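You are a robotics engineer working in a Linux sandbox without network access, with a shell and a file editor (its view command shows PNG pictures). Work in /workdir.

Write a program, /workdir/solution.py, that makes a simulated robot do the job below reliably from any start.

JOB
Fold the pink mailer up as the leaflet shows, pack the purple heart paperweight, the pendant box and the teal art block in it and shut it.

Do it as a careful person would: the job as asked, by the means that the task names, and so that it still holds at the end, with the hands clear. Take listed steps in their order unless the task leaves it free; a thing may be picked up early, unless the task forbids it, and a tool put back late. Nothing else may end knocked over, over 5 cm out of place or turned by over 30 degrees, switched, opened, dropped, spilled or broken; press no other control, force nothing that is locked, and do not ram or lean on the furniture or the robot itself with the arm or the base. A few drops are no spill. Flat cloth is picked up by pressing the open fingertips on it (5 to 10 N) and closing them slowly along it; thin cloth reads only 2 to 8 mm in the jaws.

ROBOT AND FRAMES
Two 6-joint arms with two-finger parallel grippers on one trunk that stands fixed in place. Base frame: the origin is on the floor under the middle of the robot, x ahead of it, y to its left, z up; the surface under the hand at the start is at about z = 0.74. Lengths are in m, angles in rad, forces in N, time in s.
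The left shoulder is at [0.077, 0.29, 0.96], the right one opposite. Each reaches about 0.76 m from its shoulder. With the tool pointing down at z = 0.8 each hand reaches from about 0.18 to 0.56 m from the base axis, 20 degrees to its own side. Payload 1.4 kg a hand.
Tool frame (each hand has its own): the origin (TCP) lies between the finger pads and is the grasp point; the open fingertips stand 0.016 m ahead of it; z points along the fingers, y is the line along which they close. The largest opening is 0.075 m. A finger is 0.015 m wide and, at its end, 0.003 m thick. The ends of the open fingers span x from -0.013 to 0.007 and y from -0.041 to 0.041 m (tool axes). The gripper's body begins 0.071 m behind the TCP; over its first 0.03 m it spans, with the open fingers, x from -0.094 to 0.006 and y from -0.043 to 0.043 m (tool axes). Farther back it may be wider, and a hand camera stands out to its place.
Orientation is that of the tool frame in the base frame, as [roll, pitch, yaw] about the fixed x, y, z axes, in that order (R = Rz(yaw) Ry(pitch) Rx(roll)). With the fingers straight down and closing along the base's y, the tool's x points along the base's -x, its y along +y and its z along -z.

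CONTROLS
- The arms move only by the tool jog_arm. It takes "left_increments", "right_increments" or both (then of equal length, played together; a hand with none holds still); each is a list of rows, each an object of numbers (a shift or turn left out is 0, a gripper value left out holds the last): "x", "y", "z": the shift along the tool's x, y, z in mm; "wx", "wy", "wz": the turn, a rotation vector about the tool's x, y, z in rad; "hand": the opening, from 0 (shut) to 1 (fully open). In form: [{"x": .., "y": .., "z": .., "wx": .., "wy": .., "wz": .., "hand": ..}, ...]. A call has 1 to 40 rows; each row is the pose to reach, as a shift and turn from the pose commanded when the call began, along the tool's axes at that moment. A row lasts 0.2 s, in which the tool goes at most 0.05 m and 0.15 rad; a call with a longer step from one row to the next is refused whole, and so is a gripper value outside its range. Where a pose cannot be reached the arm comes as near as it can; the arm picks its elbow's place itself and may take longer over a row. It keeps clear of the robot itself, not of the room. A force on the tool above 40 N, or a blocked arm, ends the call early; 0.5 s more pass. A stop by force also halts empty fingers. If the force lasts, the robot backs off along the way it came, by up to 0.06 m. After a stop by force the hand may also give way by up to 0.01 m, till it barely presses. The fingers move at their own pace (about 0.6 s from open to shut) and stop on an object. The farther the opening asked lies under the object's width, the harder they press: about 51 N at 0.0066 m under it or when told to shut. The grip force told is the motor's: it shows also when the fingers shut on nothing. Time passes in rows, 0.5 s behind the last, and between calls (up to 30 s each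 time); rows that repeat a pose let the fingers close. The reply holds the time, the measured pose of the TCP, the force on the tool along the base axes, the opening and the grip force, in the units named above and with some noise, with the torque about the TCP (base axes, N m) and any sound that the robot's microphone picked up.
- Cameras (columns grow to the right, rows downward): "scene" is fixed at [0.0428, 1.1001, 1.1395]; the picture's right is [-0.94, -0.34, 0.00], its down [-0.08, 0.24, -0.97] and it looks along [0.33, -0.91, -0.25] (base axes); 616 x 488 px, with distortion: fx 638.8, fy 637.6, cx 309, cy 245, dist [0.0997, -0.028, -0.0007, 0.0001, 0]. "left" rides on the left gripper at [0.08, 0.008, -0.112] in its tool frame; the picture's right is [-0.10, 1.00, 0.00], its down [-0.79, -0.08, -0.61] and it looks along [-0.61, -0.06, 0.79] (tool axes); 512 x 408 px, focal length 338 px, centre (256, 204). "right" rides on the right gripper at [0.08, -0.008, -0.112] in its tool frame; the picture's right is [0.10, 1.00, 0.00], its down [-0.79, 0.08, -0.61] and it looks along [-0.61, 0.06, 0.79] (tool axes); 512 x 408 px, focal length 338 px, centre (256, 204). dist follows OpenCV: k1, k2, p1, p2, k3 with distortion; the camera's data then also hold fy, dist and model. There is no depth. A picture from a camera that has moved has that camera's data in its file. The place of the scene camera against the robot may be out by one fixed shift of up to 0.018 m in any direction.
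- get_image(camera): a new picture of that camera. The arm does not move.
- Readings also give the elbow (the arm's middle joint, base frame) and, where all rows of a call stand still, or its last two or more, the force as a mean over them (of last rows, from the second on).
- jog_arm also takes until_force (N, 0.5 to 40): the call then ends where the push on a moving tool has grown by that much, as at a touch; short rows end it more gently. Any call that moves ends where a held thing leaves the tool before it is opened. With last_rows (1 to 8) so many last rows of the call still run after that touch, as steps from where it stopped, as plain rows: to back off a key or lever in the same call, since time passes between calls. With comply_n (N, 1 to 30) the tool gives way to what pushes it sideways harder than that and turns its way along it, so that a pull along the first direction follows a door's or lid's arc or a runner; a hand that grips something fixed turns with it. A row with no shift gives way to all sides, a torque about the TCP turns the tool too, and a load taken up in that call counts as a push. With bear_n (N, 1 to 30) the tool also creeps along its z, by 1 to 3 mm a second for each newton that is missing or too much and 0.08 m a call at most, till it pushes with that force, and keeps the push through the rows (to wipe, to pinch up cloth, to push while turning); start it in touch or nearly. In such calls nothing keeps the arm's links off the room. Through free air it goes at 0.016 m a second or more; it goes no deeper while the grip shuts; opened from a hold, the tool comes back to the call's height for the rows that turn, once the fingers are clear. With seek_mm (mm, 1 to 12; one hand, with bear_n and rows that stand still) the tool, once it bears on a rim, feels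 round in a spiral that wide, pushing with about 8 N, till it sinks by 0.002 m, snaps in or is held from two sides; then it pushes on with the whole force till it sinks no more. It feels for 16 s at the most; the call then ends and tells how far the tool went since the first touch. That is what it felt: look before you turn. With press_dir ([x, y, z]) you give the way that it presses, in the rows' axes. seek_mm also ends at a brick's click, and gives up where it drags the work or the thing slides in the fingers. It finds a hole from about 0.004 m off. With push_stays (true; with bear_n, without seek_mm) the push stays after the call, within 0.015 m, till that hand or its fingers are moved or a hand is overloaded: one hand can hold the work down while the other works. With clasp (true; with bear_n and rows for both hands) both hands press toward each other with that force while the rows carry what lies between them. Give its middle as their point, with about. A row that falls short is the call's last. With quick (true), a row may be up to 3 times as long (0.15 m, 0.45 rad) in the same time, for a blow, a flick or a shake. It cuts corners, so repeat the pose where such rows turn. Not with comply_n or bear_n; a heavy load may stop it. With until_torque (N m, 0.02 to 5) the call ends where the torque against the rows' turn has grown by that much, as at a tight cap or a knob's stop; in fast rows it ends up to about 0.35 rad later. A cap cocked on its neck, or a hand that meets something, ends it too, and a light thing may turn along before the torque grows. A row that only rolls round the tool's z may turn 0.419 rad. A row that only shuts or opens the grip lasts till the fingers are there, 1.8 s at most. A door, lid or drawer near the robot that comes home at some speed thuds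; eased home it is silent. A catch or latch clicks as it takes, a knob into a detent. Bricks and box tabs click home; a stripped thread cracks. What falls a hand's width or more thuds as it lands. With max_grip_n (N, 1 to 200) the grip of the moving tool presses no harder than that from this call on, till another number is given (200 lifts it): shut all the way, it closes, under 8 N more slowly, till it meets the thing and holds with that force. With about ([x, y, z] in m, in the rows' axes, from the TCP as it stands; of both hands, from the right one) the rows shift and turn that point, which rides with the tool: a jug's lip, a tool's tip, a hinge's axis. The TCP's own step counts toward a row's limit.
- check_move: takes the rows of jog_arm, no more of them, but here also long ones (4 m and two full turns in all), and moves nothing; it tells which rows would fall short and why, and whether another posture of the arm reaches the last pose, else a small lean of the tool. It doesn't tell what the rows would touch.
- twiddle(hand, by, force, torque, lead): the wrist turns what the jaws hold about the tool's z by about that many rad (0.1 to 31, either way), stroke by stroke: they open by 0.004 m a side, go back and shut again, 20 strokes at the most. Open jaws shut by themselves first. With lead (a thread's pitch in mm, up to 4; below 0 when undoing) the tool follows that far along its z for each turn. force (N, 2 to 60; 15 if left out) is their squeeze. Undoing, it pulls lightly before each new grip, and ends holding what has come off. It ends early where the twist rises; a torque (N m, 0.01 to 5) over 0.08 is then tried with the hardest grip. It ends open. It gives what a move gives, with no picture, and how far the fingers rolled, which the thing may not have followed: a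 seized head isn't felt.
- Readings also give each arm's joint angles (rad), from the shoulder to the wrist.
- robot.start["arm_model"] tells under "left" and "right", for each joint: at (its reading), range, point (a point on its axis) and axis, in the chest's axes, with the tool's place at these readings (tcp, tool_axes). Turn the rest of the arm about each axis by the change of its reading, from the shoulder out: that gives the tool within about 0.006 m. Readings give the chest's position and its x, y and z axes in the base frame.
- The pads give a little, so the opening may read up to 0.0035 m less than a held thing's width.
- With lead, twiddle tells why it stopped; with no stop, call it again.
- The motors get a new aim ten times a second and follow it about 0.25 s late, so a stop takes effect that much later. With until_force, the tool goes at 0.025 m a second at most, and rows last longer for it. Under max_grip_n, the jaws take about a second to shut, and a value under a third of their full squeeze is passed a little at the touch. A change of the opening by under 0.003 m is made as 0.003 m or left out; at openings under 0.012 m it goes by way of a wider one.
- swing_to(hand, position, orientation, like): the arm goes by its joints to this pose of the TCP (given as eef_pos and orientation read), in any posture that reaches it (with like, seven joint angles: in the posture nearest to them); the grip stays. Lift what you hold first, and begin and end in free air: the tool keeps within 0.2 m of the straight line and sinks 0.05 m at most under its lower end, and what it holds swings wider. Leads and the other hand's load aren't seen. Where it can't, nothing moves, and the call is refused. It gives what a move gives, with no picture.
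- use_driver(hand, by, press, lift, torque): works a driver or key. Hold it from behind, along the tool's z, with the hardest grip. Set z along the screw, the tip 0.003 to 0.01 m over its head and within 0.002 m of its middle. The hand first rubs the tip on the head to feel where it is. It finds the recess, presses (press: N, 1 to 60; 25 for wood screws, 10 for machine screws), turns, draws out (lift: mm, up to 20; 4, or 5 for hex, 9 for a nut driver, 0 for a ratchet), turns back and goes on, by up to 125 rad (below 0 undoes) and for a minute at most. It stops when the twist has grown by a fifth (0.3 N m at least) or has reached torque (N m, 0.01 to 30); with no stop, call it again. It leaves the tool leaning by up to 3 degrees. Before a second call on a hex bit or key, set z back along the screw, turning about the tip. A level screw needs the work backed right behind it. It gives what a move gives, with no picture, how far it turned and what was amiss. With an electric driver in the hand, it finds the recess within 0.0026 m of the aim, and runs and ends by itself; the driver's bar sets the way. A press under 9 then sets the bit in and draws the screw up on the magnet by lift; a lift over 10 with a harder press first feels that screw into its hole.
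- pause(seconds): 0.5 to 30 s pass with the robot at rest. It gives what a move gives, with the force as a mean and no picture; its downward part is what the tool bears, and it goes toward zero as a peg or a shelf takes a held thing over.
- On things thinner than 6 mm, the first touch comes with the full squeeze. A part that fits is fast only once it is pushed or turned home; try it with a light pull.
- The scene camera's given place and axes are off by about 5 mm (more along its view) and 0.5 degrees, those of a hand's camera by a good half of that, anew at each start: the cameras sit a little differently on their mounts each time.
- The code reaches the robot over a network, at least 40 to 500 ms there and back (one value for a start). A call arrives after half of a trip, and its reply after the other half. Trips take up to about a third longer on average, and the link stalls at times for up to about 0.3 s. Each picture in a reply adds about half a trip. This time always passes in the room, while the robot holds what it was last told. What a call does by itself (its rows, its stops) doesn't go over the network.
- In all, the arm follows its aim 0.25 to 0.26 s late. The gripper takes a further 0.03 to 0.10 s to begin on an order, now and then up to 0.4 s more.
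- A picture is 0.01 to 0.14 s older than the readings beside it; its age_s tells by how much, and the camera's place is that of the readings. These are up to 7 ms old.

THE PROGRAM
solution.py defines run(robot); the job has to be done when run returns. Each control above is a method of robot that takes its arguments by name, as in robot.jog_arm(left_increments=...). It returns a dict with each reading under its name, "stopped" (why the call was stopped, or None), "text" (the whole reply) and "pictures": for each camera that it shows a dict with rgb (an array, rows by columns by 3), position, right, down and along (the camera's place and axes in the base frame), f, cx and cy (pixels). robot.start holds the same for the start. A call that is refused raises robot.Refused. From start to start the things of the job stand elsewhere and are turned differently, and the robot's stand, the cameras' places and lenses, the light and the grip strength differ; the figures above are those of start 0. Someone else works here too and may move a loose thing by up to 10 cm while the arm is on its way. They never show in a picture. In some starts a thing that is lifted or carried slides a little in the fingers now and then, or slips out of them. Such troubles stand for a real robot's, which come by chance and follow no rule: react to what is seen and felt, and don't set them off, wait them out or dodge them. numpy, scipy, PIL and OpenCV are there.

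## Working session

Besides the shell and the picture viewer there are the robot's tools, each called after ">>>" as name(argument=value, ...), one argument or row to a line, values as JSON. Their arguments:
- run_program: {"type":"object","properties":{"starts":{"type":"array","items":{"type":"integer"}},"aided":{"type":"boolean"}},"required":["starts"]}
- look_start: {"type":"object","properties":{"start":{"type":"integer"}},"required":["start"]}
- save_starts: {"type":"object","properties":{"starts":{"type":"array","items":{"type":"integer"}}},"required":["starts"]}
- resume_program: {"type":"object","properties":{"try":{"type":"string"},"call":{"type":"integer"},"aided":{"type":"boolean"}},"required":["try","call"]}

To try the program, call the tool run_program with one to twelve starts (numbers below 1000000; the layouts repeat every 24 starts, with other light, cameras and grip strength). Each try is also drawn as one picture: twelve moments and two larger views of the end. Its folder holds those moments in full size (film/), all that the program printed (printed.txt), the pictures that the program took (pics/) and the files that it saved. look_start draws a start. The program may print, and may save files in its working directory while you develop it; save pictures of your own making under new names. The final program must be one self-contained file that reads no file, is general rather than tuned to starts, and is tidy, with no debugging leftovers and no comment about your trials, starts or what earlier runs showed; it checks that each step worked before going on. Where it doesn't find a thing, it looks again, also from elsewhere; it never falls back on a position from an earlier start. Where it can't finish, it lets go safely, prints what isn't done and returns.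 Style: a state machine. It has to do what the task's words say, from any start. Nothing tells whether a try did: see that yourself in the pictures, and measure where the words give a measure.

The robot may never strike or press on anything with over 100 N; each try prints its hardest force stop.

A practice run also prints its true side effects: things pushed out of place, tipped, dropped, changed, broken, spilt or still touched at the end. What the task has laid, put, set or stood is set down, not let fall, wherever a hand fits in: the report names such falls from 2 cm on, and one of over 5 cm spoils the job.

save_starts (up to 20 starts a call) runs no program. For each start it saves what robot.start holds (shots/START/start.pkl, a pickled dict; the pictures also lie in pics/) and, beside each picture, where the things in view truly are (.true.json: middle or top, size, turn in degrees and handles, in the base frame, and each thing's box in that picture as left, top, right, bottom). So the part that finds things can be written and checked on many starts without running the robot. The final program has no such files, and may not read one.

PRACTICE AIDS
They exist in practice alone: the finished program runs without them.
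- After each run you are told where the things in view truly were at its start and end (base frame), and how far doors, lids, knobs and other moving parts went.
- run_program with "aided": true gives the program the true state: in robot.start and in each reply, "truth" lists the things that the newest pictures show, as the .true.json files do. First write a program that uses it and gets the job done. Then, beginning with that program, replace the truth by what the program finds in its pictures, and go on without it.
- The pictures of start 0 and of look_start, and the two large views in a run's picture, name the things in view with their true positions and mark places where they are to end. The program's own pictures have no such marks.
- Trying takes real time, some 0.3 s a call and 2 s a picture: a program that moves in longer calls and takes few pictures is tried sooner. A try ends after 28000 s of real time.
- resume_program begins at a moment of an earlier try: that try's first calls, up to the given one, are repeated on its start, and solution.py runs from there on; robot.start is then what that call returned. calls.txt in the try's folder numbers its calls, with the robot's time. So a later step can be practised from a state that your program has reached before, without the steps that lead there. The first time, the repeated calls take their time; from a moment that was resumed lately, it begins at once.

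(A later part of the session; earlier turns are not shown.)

```bash
cd /workdir; ls; wc -l s/* src/*
```

```text
build.py
geo.py
lib.py
mock.py
old
pics
py
runs
s
shots
show.py
solution.py
src
start0
tmp
tools_log.py
tools_mont.py
   165 s/arm.py
    76 s/calib.py
    85 s/card.py
   194 s/fold.py
    98 s/hand.py
   101 s/kin.py
     6 s/rest.py
   130 s/vision.py
   187 src/arm.py
    76 src/calib.py
    69 src/card.py
    47 src/dev0.py
   166 src/dev1.py
    20 src/e1.py
    19 src/e10.py
    23 src/e11.py
    20 src/e12.py
    12 src/e13.py
    19 src/e14.py
    14 src/e15.py
    14 src/e16.py
    27 src/e17.py
    32 src/e18.py
    43 src/e2.py
    38 src/e3.py
    37 src/e4.py
    37 src/e5.py
    69 src/e6.py
    31 src/e7.py
    22 src/e8.py
    31 src/e9.py
    59 src/exp_cal.py
    26 src/exp_turn.py
    57 src/hand.py
    99 src/kin.py
   130 src/vision.py
  2279 total
```

```bash
cd /workdir; cat s/kin.py s/arm.py s/card.py s/hand.py s/rest.py
```

```text
from contextlib import suppress

import numpy as np
import cv2
from scipy.spatial.transform import Rotation as Rot
from scipy.optimize import least_squares
from scipy.ndimage import map_coordinates

DEG = np.pi / 180
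SIDES = ('left', 'right')


def unit(v):
    v = np.asarray(v, float)
    return v / np.linalg.norm(v)


def rot(vec):
    return cv2.Rodrigues(np.asarray(vec, float))[0]


def rotvec(R):
    return Rot.from_matrix(R).as_rotvec()


def pose(R=np.eye(3), p=(0, 0, 0)):
    T = np.eye(4)
    T[:3, :3] = R
    T[:3, 3] = p
    return T


def inv(T):
    return pose(T[:3, :3].T, -T[:3, :3].T @ T[:3, 3])


def apply(T, pts):
    return np.asarray(pts, float) @ T[:3, :3].T + T[:3, 3]


def hinge(point, axis, angle):
    R = rot(np.asarray(axis, float) * angle)
    return pose(R, np.asarray(point, float) - R @ point)


def blend(A, B, s):
    R = A[:3, :3] @ rot(s * rotvec(A[:3, :3].T @ B[:3, :3]))
    return pose(R, A[:3, 3] + s * (B[:3, 3] - A[:3, 3]))


def read_pose(reply, side):
    R = Rot.from_euler('xyz', reply[side + '_orientation']).as_matrix()
    return pose(R, reply[side + '_eef_pos'])


class Chain:
    """Kinematics of one arm in the base frame."""
    USED = [0, 1, 3, 4, 5, 6]

    def __init__(self, start, side):
        m = start['arm_model'][side]
        chest = pose(np.array(start['chest axes']).T, start['chest position'])
        self.at = np.array(m['at'])[self.USED]
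        self.range = np.array(m['range'])[self.USED]
        self.point = apply(chest, np.array(m['point'])[self.USED])
        self.axis = np.array([unit(chest[:3, :3] @ m['axis'][i]) for i in self.USED])
        axes = Rot.from_matrix(np.array(m['tool_axes']).T).as_matrix()
        self.tool = chest @ pose(axes, m['tcp'])

    def frames(self, q):
        """The tool's pose and the joints' points and axes."""
        T, points, axes = np.eye(4), [], []
        for p, a, d in zip(self.point, self.axis, q - self.at):
            points.append(T[:3, :3] @ p + T[:3, 3])
            axes.append(T[:3, :3] @ a)
            T = T @ hinge(p, a, d)
        return T @ self.tool, np.array(points), np.array(axes)

    def fk(self, q):
        return self.frames(q)[0]

    def jacobian(self, q):
        T, points, axes = self.frames(q)
        return T, np.vstack([np.cross(axes, T[:3, 3] - points).T, axes.T])

    def ik(self, goal, q, shift=0.):
        """Joints nearest to the goal, and what is left of the way (m, rad)."""
        q = np.array(q, float)
        weight = np.array([1, 1, 1, .2, .2, .2])
        for _ in range(40):
            T, J = self.jacobian(q + shift)
            e = np.r_[goal[:3, 3] - T[:3, 3], rotvec(goal[:3, :3] @ T[:3, :3].T)]
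            if np.abs(e).max() < 2e-5:
                break
            J = J * weight[:, None]
            step = np.linalg.solve(J.T @ J + 1e-5 * np.eye(6), J.T @ (e * weight))
            new = np.clip(q + step * min(1, .4 / np.abs(step).max()), *self.range.T)
            if np.abs(new - q).max() < 1e-6:
                break
            q = new
        return q, np.linalg.norm(e[:3]), np.linalg.norm(e[3:])


TABLE = 0.74
DOWN = np.diag([-1., 1., -1.])
MOUNT = {'left': pose(rot([-.49651, -.54713, 1.60107]), [.0801, .0078, -.1115]),
         'right': pose(rot([-.53319, -.48349, 1.41522]), [.0801, -.0078, -.1108])}


class Failure(Exception):
    """A step could not be done."""


class Slipped(Failure):
    """What the fingers held has left them."""


class Arm:
    """One arm with the errors of its joints, base and camera mount."""
    SAG = np.array([0, .04, .03, .58, .7, 0]) * DEG
    MASS = np.array([1.25, .85, .46, .35, .55])
    STIFFNESS = np.array([300., 280., 200., 16., 14., 9.])
    SPREAD = np.r_[np.array([.5, .5, .6, 4, 1.8, 1.8]) * DEG,
                   [.7 * DEG, .7 * DEG, .3 * DEG], [.012, .018, .005],
                   [.5 * DEG] * 3, [.0035] * 3]

    def __init__(self, start, side):
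        self.side = side
        self.chain = Chain(start, side)
        self.error = np.zeros(18)
        self.q = self.chain.at.copy()
        self.aim_q = self.q.copy()
        self.aim = read_pose(start, side)
        self.hand = 1.
        self.read(start)
        self.goal = self.tool()

    def read(self, reply):
        self.q = self.chain.ik(read_pose(reply, self.side), np.array(reply[self.side + '_joint angles'])[Chain.USED])[0]
        self.gap = reply[self.side + '_finger_gap']
        self.force = np.array(reply.get(self.side + '_mean force', reply[self.side + '_force']))

    def sag(self, q):
        T, points, axes = self.chain.frames(q)
        centres = np.vstack([(points[1:5] + points[2:]) / 2, apply(T, [-.044, 0, -.095])])
        torque = np.zeros(6)
        for j in range(1, 5):
            lever = self.MASS[j - 1:] @ (centres[j - 1:] - points[j])
            torque[j] = 9.81 * (axes[j, 1] * lever[0] - axes[j, 0] * lever[1])
        return self.SAG * torque

    def base(self, error):
        shoulder = self.chain.point[1]
        R = rot(error[6:9])
        return pose(R, shoulder - R @ shoulder + error[9:12])

    def tool(self, q=None, error=None, sag=None):
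        """True pose of the tool at these joint readings."""
        q = self.q if q is None else q
        error = self.error if error is None else error
        sag = self.sag(q) if sag is None else sag
        return self.base(error) @ self.chain.fk(q + error[:6] + sag)

    def mount(self, error=None):
        error = self.error if error is None else error
        return MOUNT[self.side] @ pose(rot(error[12:15]), error[15:18])

    def solve(self, goal, q=None):
        """Joint readings at which the tool truly has this pose, and by how much (m) it falls short."""
        q = self.aim_q if q is None else q
        shift = self.error[:6] + self.sag(q)
        for _ in range(2):
            q = self.chain.ik(inv(self.base(self.error)) @ goal, q, shift)[0]
            shift = self.error[:6] + self.sag(q)
        got = self.tool(q)
        return q, np.linalg.norm(got[:3, 3] - goal[:3, 3]) + .1 * np.linalg.norm(rotvec(got[:3, :3].T @ goal[:3, :3]))

    def give(self, q, push):
        """How far the joints give way when the fingertips push with this force."""
        T, points, axes = self.chain.frames(q)
        return np.cross(axes, apply(T, [0, 0, .016]) - points) @ push * (1 / self.STIFFNESS + self.SAG)

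    def loaded(self):
        """True pose of the tool, with what the links give under the present push."""
        return self.tool(self.q + (self.q - self.aim_q) * self.SAG * self.STIFFNESS)


class Rig:
    """Both arms, moved in true poses."""

    def __init__(self, robot):
        self.robot = robot
        self.arms = {side: Arm(robot.start, side) for side in SIDES}
        self.clicks = 0

    def __getitem__(self, side):
        return self.arms[side]

    def take(self, reply):
        """Note what a reply tells. A call that ends early resets both commanded poses."""
        trouble = reply['stopped'] or next((line for line in reply['text'].splitlines() if 'out of reach' in line), None)
        self.clicks += any('heard' in line and 'click' in line for line in reply['text'].splitlines())
        for arm in self.arms.values():
            arm.read(reply)
            if trouble:
                arm.aim, arm.aim_q, arm.goal = arm.chain.fk(arm.q), arm.q, arm.tool()
        return trouble

    def pause(self, seconds):
        self.take(self.robot.pause(seconds=seconds))

    def swing(self, side, q):
        """Move through free air to these joints; this also renews the commanded pose."""
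        arm = self[side]
        T = arm.chain.fk(q)
        try:
            reply = self.robot.swing_to(hand=side, position=T[:3, 3].tolist(), like=np.insert(q, 2, 0).tolist(),
                                        orientation=Rot.from_matrix(T[:3, :3]).as_euler('xyz').tolist())
        except self.robot.Refused as refusal:
            raise Failure(str(refusal))
        arm.aim, arm.aim_q, arm.goal = T, np.array(q), arm.tool(q)
        trouble = self.take(reply)
        if trouble:
            raise Failure(trouble)

    def shortened(self, rows):
        """The same rows, equal in number for both arms, with the long ones cut up."""
        result, last = {side: [] for side in rows}, {side: self[side].aim_q for side in rows}
        for k in range(max(len(steps) for steps in rows.values())):
            goals = {side: steps[min(k, len(steps) - 1)] for side, steps in rows.items()}
            parts = 1
            for side, (q, _, _) in goals.items():
                fk = self[side].chain.fk
                step = inv(fk(last[side])) @ fk(last[side] + (q - last[side]) / 10)
                parts = max(parts, 1 + int(10 * max(np.linalg.norm(step[:3, 3]) / .04, np.linalg.norm(rotvec(step[:3, :3])) / .125)))
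            for side, (q, hand, goal) in goals.items():
                result[side] += [(last[side] + (q - last[side]) * (n + 1) / parts, hand, goal) for n in range(parts)]
                last[side] = q
        return result

    def play(self, rows, **options):
        """Play rows of (joints, opening, true pose) for one or both arms."""
        rows = self.shortened(rows)
        for first in range(0, len(next(iter(rows.values()))), 40):
            call = {}
            for side, steps in rows.items():
                back = inv(self[side].aim)
                call[side + '_increments'] = []
                for q, hand, _ in steps[first:first + 40]:
                    step = back @ self[side].chain.fk(q)
                    values = np.r_[step[:3, 3] * 1000, rotvec(step[:3, :3]), hand]
                    call[side + '_increments'].append(dict(zip(('x', 'y', 'z', 'wx', 'wy', 'wz', 'hand'), values.tolist())))
            try:
                reply = self.robot.jog_arm(**call, **options)
            except self.robot.Refused as refusal:
                raise Failure(str(refusal))
            for side, steps in rows.items():
                arm = self[side]
                arm.aim_q, arm.hand, arm.goal = steps[first:first + 40][-1]
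                arm.aim = arm.chain.fk(arm.aim_q)
            trouble = self.take(reply)
            if trouble:
                raise Slipped(trouble) if 'left the tool' in trouble else Failure(trouble)

    def look(self, side):
        return View(self.robot.get_image(camera=side)['pictures'][side], self[side])


# The mailer's frame: origin under the middle of its floor, x along the long side, y towards the lid.
THICK = .003
HALF_X, HALF_Y, WALL = .0882, .0515, .058


def mirrored(points):
    return [(-x, y) for x, y in reversed(points)]


def build_panels():
    """For each panel: its parent, a point on its crease, the crease's axis and its outline in the flat blank (mm)."""
    def whole(half):
        return half + mirrored(half)

    ear = [(85, 53.8), (126.5, 54.3), (131.3, 58.5), (131, 93.2), (108, 106.5), (85, 107.8)]
    panels = {
        'floor': (None, (0, 0), (1, 0), whole([(88.2, -51.5), (88.2, 51.5)])),
        'front': ('floor', (0, -51.5), (-1, 0), whole([(.1, -99.5), (6.2, -101.5), (9.6, -105.5), (10.5, -110), (85, -110), (85, -51.5)])),
        'back': ('floor', (0, 51.5), (1, 0), whole([(85, 51.5), (85, 109.4)])),
        'lid': ('back', (0, 109.4), (1, 0), whole([(77, 109.4), (77, 208.5)])),
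        'tuck': ('lid', (0, 208.5), (1, 0), whole([(73.4, 208.5), (73.3, 243), (71.2, 248.9), (68.2, 253.4), (61.6, 258.8), (56, 261.7)]))}
    for tag, g in (('R', 1), ('L', -1)):
        side = {
            'front ear': ('front', 85, [(x, -y) for x, y in reversed(ear)]),
            'back ear': ('back', 85, ear),
            'outer': ('floor', 88.2, [(88.2, -53.3), (146.4, -53.3), (146.4, 53.3), (88.2, 53.3)]),
            'top': ('outer' + tag, 146.4, [(146.4, -49.2), (153.2, -49.2), (153.2, 49.2), (146.4, 49.2)]),
            'inner': ('top' + tag, 153.2, [(153.2, -49.2), (210.5, -46.2), (210.5, 46.2), (153.2, 49.2)]),
            'wing': ('lid', 77, [(77, 111.5), (88.6, 114), (100.3, 121.3), (110.5, 131.7), (119.3, 143.5), (125.6, 154.7), (125.5, 186.7), (77, 203.5)])}
        for name, (parent, x, outline) in side.items():
            panels[name + tag] = (parent, (g * x, 0), (0, -g), outline if g > 0 else mirrored(outline))
    return {name: (parent, np.array([*point, 1.5]) / 1000, np.array([*axis, 0.]), np.array(outline) / 1000)
            for name, (parent, point, axis, outline) in panels.items()}


PANELS = build_panels()


def panel_poses(angles):
    """Where each panel of the flat blank has gone, in the mailer's frame (angles in degrees)."""
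    poses = {None: np.eye(4)}
    for name, (parent, point, axis, _) in PANELS.items():
        poses[name] = poses[parent] @ hinge(point, axis, angles.get(name, 0.) * DEG)
    return poses


def flat_rim(step=.004):
    """Points on the rim of the flat blank, with their outward normals."""
    outlines = [panel[3].astype('f4') for panel in PANELS.values()]
    points, normals = [], []
    for outline in outlines:
        for a, b in zip(outline, np.roll(outline, -1, 0)):
            count = int(np.linalg.norm(b - a) / step + .5)
            normal = unit([b[1] - a[1], a[0] - b[0]])
            for p in a + (np.arange(count)[:, None] + .5) / max(count, 1) * (b - a):
                probe = tuple((p + .004 * normal).tolist())
                if all(cv2.pointPolygonTest(o, probe, True) < -.002 for o in outlines):
                    points.append([*p, THICK])
                    normals.append([*normal, 0])
    return np.array(points), np.array(normals)


RIM, RIM_NORMAL = flat_rim()


def on_table(x, y, yaw):
    return pose(rot([0, 0, yaw]), [x, y, TABLE])


class Mailer:
    """What is known of the mailer: its place (x, y, yaw) and the angles of its creases (degrees)."""

    def __init__(self, place, angles=None):
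        self.place = np.array(place, float)
        self.angles = dict.fromkeys(PANELS, 0.) | (angles or {})

    @property
    def frame(self):
        return on_table(*self.place)

    def panel(self, name, angles=None):
        """Pose of a panel in the mailer's frame, with some creases at other angles."""
        return panel_poses(self.angles | (angles or {}))[name]


UP = np.array([0, 0, 1.])
X, Y = np.eye(3)[:2]
TIP = np.array([.003, 0, .016])
FULL_GAP = .075


def mm(*values):
    return np.array(values, float) / 1000


def shift(vector):
    return pose(p=vector)


def hand_pose(point, pointing, closing, on=TIP):
    """Tool pose whose fingers point and close as given, with the tool's point `on` at `point`."""
    z = unit(pointing)
    y = unit(np.asarray(closing, float) - z * (z @ closing))
    R = np.array([np.cross(y, z), y, z]).T
    return pose(R, np.asarray(point) - R @ on)


def drawn_back(T, distance):
    return T @ shift([0, 0, -distance])


def lean(towards, degrees):
    """The direction that leans from straight down towards a level direction."""
    return np.cos(degrees * DEG) * -UP + np.sin(degrees * DEG) * unit([*towards[:2], 0])


def sweep(first, last, step):
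    return np.linspace(first, last, int(abs(last - first) / step) + 2)


class Hand:
    """One hand, moved about in the frame of a thing. Its sign is that of the mailer's x on its side."""

    def __init__(self, rig, side, thing):
        self.rig, self.side, self.arm, self.thing = rig, side, rig[side], thing
        self.sign, self.tag = (1, 'R') if side == 'right' else (-1, 'L')

    @property
    def goal(self):
        """The pose to which the hand was last sent."""
        return inv(self.thing.frame) @ self.arm.goal

    def where(self, on=TIP):
        return apply(inv(self.thing.frame) @ self.arm.loaded(), on)

    def rows(self, poses, gaps=None, pushes=(0, 0, 0)):
        """Rows through these poses; the joints are led on by as much as they give under the pushes."""
        frame, q, rows = self.thing.frame, self.arm.aim_q, []
        hands = np.broadcast_to(self.arm.hand if gaps is None else np.divide(gaps, FULL_GAP), len(poses))
        for T, hand, push in zip(poses, hands, np.broadcast_to(pushes, (len(poses), 3))):
            q, short = self.arm.solve(frame @ T, q)
            if short > .004:
                raise Failure(f'the {self.side} hand cannot reach {np.round((frame @ T)[:3, 3], 3)}')
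            rows.append((q + self.arm.give(q, frame[:3, :3] @ push), float(hand), frame @ T))
        return rows

    def follow(self, poses, gaps=None, pushes=(0, 0, 0), **options):
        self.rig.play({self.side: self.rows(poses, gaps, pushes)}, **options)

    def line(self, *goals, speed=.16):
        """Poses, one for each row, along straight lines through the goals."""
        poses = [self.goal]
        for B in goals:
            A = poses[-1]
            seconds = max(np.linalg.norm(B[:3, 3] - A[:3, 3]) / speed, np.linalg.norm(rotvec(A[:3, :3].T @ B[:3, :3])) / .6)
            count = max(1, int(np.ceil(seconds / .2)))
            poses += [blend(A, B, (k + 1) / count) for k in range(count)]
        return poses

    def go(self, *goals, gap=None, speed=.16):
        self.follow(self.line(*goals, speed=speed), gap)

    def grip(self, gap, force=200):
        self.rig.play({self.side: [(self.arm.aim_q, gap / FULL_GAP, self.arm.goal)] * 2}, max_grip_n=force)

    def press(self, T, push, gap=0.):
        """Set the fingertips down at T and bear on it with this push."""
        self.go(shift(.03 * UP) @ T, shift(.006 * UP) @ T, gap=gap)
        self.follow([shift(.003 * UP) @ T] + [T] * 4, pushes=np.outer([0, .3, .7, 1, 1], np.multiply(push, UP)) + np.outer([0, 0, 0, .5, 1], np.multiply(push, 1 - UP)))

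    def pinch(self, T, gap=.035, force=45):
        """Take hold of card at T."""
        self.go(drawn_back(T, .06), gap=gap)
        self.go(T, speed=.09)
        self.grip(0, force)
        if not .0012 < self.arm.gap < .013:
            raise Failure(f'the {self.side} hand did not get hold of the card')

    def let_go(self, gap=.03, back=.06):
        self.grip(gap)
        self.go(drawn_back(self.goal, back))


def rest_pose(sign):
    """Where a hand waits and looks at the mailer, in the mailer's frame."""
    heading = unit([-sign, .8, 0])
    return hand_pose(mm(sign * 165, -70, 215), lean(heading, 10), np.cross(UP, heading))
```

```bash
cd /workdir; cat s/fold.py
```

```text
def tip_on(name, mailer, x, y, off, angles):
    """The point that lies `off` outside a panel at (x, y) of the flat blank (mm), in the mailer's frame."""
    return apply(mailer.panel(name, angles), mm(x, y, -off))


class Flap:
    """A flap of the blank that is lifted from the table by the inner face of one finger at its edge."""
    GAP = .045

    def __init__(self, hand, crease, inward, length, closing, preload):
        self.hand, self.crease, self.inward, self.length, self.preload = hand, crease, inward, length, preload
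        self.closing = closing
        self.on = np.array([.0035, -np.sign(closing @ inward) * self.GAP / 2, .016])

    def along(self, angle):
        """From the flap's edge to its crease."""
        return self.inward * np.cos(angle * DEG) - UP * np.sin(angle * DEG)

    def edge(self, angle):
        return self.crease - self.length * self.along(angle)

    def pose(self, point, aside=0.):
        return hand_pose(point, .105 * self.inward - UP + (.1 + aside) * np.cross(self.inward, UP) * (self.inward @ Y), self.closing, self.on)

    def meet(self, angle, height):
        """Bring the finger to the edge and press it on along the flap; return the height of its tip."""
        edge = self.edge(angle) * (1 - UP) + height * UP
        outside = edge - (.005 + angle * .0003) * self.inward
        self.hand.go(self.pose(outside + (.035 + self.edge(angle)[2] - height) * UP), self.pose(outside + .006 * UP), gap=self.GAP)
        if height == 0:
            self.hand.follow([self.pose(outside + z * UP) for z in (.003, 0, 0)], pushes=np.outer([0, 0, -6], UP))
            edge[2] = self.hand.where(self.on)[2]
        force = self.preload * self.along(angle) * np.clip((65 - angle) / 35, 0, 1)
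        self.hand.follow([self.pose(edge + (outside - edge) * (1 - UP) * k) for k in (1, .5, 0, 0, 0)],
                         pushes=np.outer([0, .3, .6, 1, 1], force) - 3 * UP * (height == 0))
        return edge[2]

    def pry(self, top=33):
        """Lift the flat flap a little way, so that it keeps a bend; tell whether the finger kept its edge."""
        height = self.meet(0, 0)
        angles = np.linspace(0, top, 6)[1:]
        self.hand.follow([self.pose(self.edge(a) + height * UP) for a in angles],
                         pushes=[self.preload * self.along(a) + 1.5 * a / top * self.along(a - 90) for a in angles])
        ahead = (self.hand.where(self.on) - self.edge(top)) @ self.inward
        self.hand.go(self.pose(self.edge(top)), self.pose(self.edge(0) - .012 * self.inward + .025 * UP))
        return ahead < .011

    def fold(self, first, top, hold=10):
        """Fold the flap from where it stands to well past upright, and hold it there till the crease has set."""
        overlap = min(.012, self.edge(first)[2])
        self.meet(first, self.edge(first)[2] - overlap)

        def at(angle):
            over = np.clip((angle - 80) / 25, 0, 1)
            face = self.edge(angle) + .011 * self.along(angle) + .003 * self.along(angle + 90)
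            point = (self.edge(angle) - (overlap - .002) * UP) * (1 - over) + face * over
            return self.pose(point, .3 * np.clip((angle - 50) / 60, 0, 1))

        angles = sweep(first, top, 6)[1:]
        self.hand.follow([at(a) for a in angles],
                         pushes=[.9 * self.preload * np.clip((65 - a) / 35, 0, 1) * self.along(a) + (2.5 + 2 * (a > 135)) * self.along(a - 90) for a in angles])
        self.hand.rig.pause(hold)
        self.hand.go(*[at(a) for a in sweep(top, 80, 10)], shift(-.015 * self.inward + .03 * UP) @ at(80))


class Folder:
    """The moves that fold the mailer. One hand always holds it while the other works."""

    def __init__(self, rig, mailer):
        self.rig, self.mailer = rig, mailer
        self.left, self.right = (Hand(rig, side, mailer) for side in SIDES)

    def other(self, hand):
        return self.left if hand is self.right else self.right

    def hold_floor(self, y, against):
        self.right.press(hand_pose(mm(45, y, 3), lean(-X, 48), -Y), -22 * UP - against)

    def leave_floor(self):
        self.right.go(shift(mm(30, 0, 80)) @ self.right.goal)

    def lift_flap(self, flap, name, top):
        first = self.mailer.angles[name]
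        if first < 7:
            if not any(flap.pry() for _ in range(3)):
                raise Failure(f'the {name} did not come up')
            first = 11
        flap.fold(first, top)

    def front_wall(self):
        self.hold_floor(27, 4 * Y)
        self.lift_flap(Flap(self.left, mm(-50, -51.5, 0), Y, .0585, Y, 9), 'front', 158)
        self.mailer.angles |= {'front': 90, 'front earL': -25, 'front earR': -25}
        self.leave_floor()

    def handle(self):
        """Stand the left back ear up, as a handle for the back wall."""
        self.hold_floor(-3, 3 * X)
        self.lift_flap(Flap(self.left, mm(-85, 75, 0), X, .0463, -X, 7), 'back earL', 160)
        self.mailer.angles['back earL'] = 92
        self.leave_floor()

    def on_handle(self, back):
        point = tip_on('back earL', self.mailer, -113, 86.5, -1.5, {'back': back, 'back earL': 90})
        return hand_pose(point, lean(Y, np.interp(back, [0, 50, 90], [5, 12, 43])), -X)

    def back_wall(self):
        """Pull the back wall upright by its ear, and keep it so."""
        first = self.mailer.angles['back']
        self.left.pinch(self.on_handle(first), force=25)
        angles = sweep(first, 91, 6)
        pulls = [3 * unit(self.on_handle(a + 1)[:3, 3] - self.on_handle(a)[:3, 3]) * np.clip((a - first) / 25, 0, 1) for a in angles]
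        self.left.follow([self.on_handle(a) for a in angles], pushes=pulls)
        self.left.follow([self.on_handle(91)] * 2, pushes=-7 * UP, max_grip_n=45)
        self.mailer.angles['back'] = 90

    def let_back_wall_go(self):
        self.left.go(*[self.on_handle(a) for a in sweep(90, 58, 8)])
        self.left.let_go()
        self.mailer.angles['back'] = 53

    def hold_front_wall(self, hand):
        def at(angle):
            return self.mailer.panel('front', {'front': angle}) @ hand_pose(
                mm(hand.sign * 45, -90, 1.5), [-hand.sign * np.sin(40 * DEG), np.cos(40 * DEG), 0], -hand.sign * UP)

        hand.pinch(at(self.mailer.angles['front']))
        hand.follow([at(90)] * 2, pushes=-7 * UP)
        self.mailer.angles['front'] = 90

    def ear(self, hand, wall, top=168):
        """Fold an ear in with the shut fingers, from outside."""
        name, h = f'{wall} ear{hand.tag}', hand.sign

        def at(angle, away=(0, 0, 0)):
            point = tip_on(name, self.mailer, h * 116, 86.5 if wall == 'back' else -86.5, 5.5, {name: angle})
            return hand_pose(point + mm(*away), lean([-h, .2, 0], 38), -h * Y)

        first = min(self.mailer.angles[name] - 25, 60)
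        hand.go(at(first, (h * 40, 0, 50)), at(first, (h * 30, 0, 0)), gap=0)
        hand.follow(hand.line(at(first)) + [at(a) for a in sweep(first, top, 10)] + [at(top)])
        self.rig.pause(10)
        hand.go(at(120), at(95), at(95, (h * 25, 0, 50)))
        self.mailer.angles[name] = 92

    def astride(self, hand, z, x=85.):
        return hand_pose(mm(hand.sign * x, -12, z), lean(Y, 27), -X)

    def on_roll(self, hand, outer, curl, tilt, gap, off):
        """The finger that leads the side flap, `off` outside it near its edge."""
        h, tag = hand.sign, hand.tag
        point = tip_on('inner' + tag, self.mailer, h * 196.5, -12, off, {'outer' + tag: outer, 'top' + tag: curl / 2, 'inner' + tag: curl / 2})
        turn = rot(Y * h * tilt * DEG)
        return hand_pose(point, turn @ lean(Y, 27), turn @ -X, TIP + [0, h * gap / 2, 0])

    def roll(self, hand):
        """Roll a side wall over the ears. The other hand, which holds the mailer, tips it so that a finger gets under the flap."""
        holder, h = self.other(hand), hand.sign
        held = holder.goal
        tipped = hinge(mm(-h * 88, 0, 0), Y, -h * 7 * DEG) @ held
        under = self.on_roll(hand, 15, 0, 45, 0, 14)
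        hand.go(shift(mm(h * 40, 0, 60)) @ under, shift(mm(h * 40, 0, 0)) @ under, gap=0)
        holder.go(tipped, speed=.05)
        hand.go(under, speed=.08)
        holder.follow([blend(tipped, held, .5), held, held], pushes=np.outer([0, -3, -8], UP))
        hand.follow([self.on_roll(hand, a, 0, 45, 0, 2 + 14 * np.tan(max(0, 55 - a) * DEG)) for a in np.linspace(15, 90, 12)])
        curls = np.r_[10:171:10, 175, 175]
        gaps = np.interp(curls, [0, 20, 80, 110, 140, 160, 175], [0, 0, .07, .065, .045, .03, .018])
        hand.follow([self.on_roll(hand, 90, c, np.interp(c, [0, 100, 130], [45, 8, 0]), g, 1) for c, g in zip(curls, gaps)], gaps)
        self.mailer.angles |= {name + hand.tag: 90 for name in ('outer', 'top', 'inner')}

    def seat(self, hand):
        """Squeeze the roll till its tab is over the slot, and stroke the inner wall down with a light grip."""
        clicks = self.rig.clicks
        for slack in (.0009, .0004, .0013, 0.):
            with suppress(Slipped):
                hand.follow([self.astride(hand, 26, 82)] * 4, 0., max_grip_n=200)
                self.rig.pause(1.5)
                thickness = hand.arm.gap
                if not .006 < thickness < .012:
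                    continue
                hand.grip(.015)
                hand.follow([self.astride(hand, 27, 84)] * 3, thickness + slack)
                hand.follow([self.astride(hand, z, 84) for z in (22, 17, 12, 9, 9)], pushes=-5 * UP)
            if self.rig.clicks > clicks:
                break
            hand.follow([self.astride(hand, 26, 82)] * 3, .018)
        hand.let_go(back=.07)

    def press_home(self, hand):
        hand.press(hand_pose(mm(hand.sign * 83.5, -8, 61), lean([-hand.sign * .3, 1, 0], 22), -X), -14 * UP)
        hand.go(shift(mm(0, 0, 40)) @ hand.goal)
```

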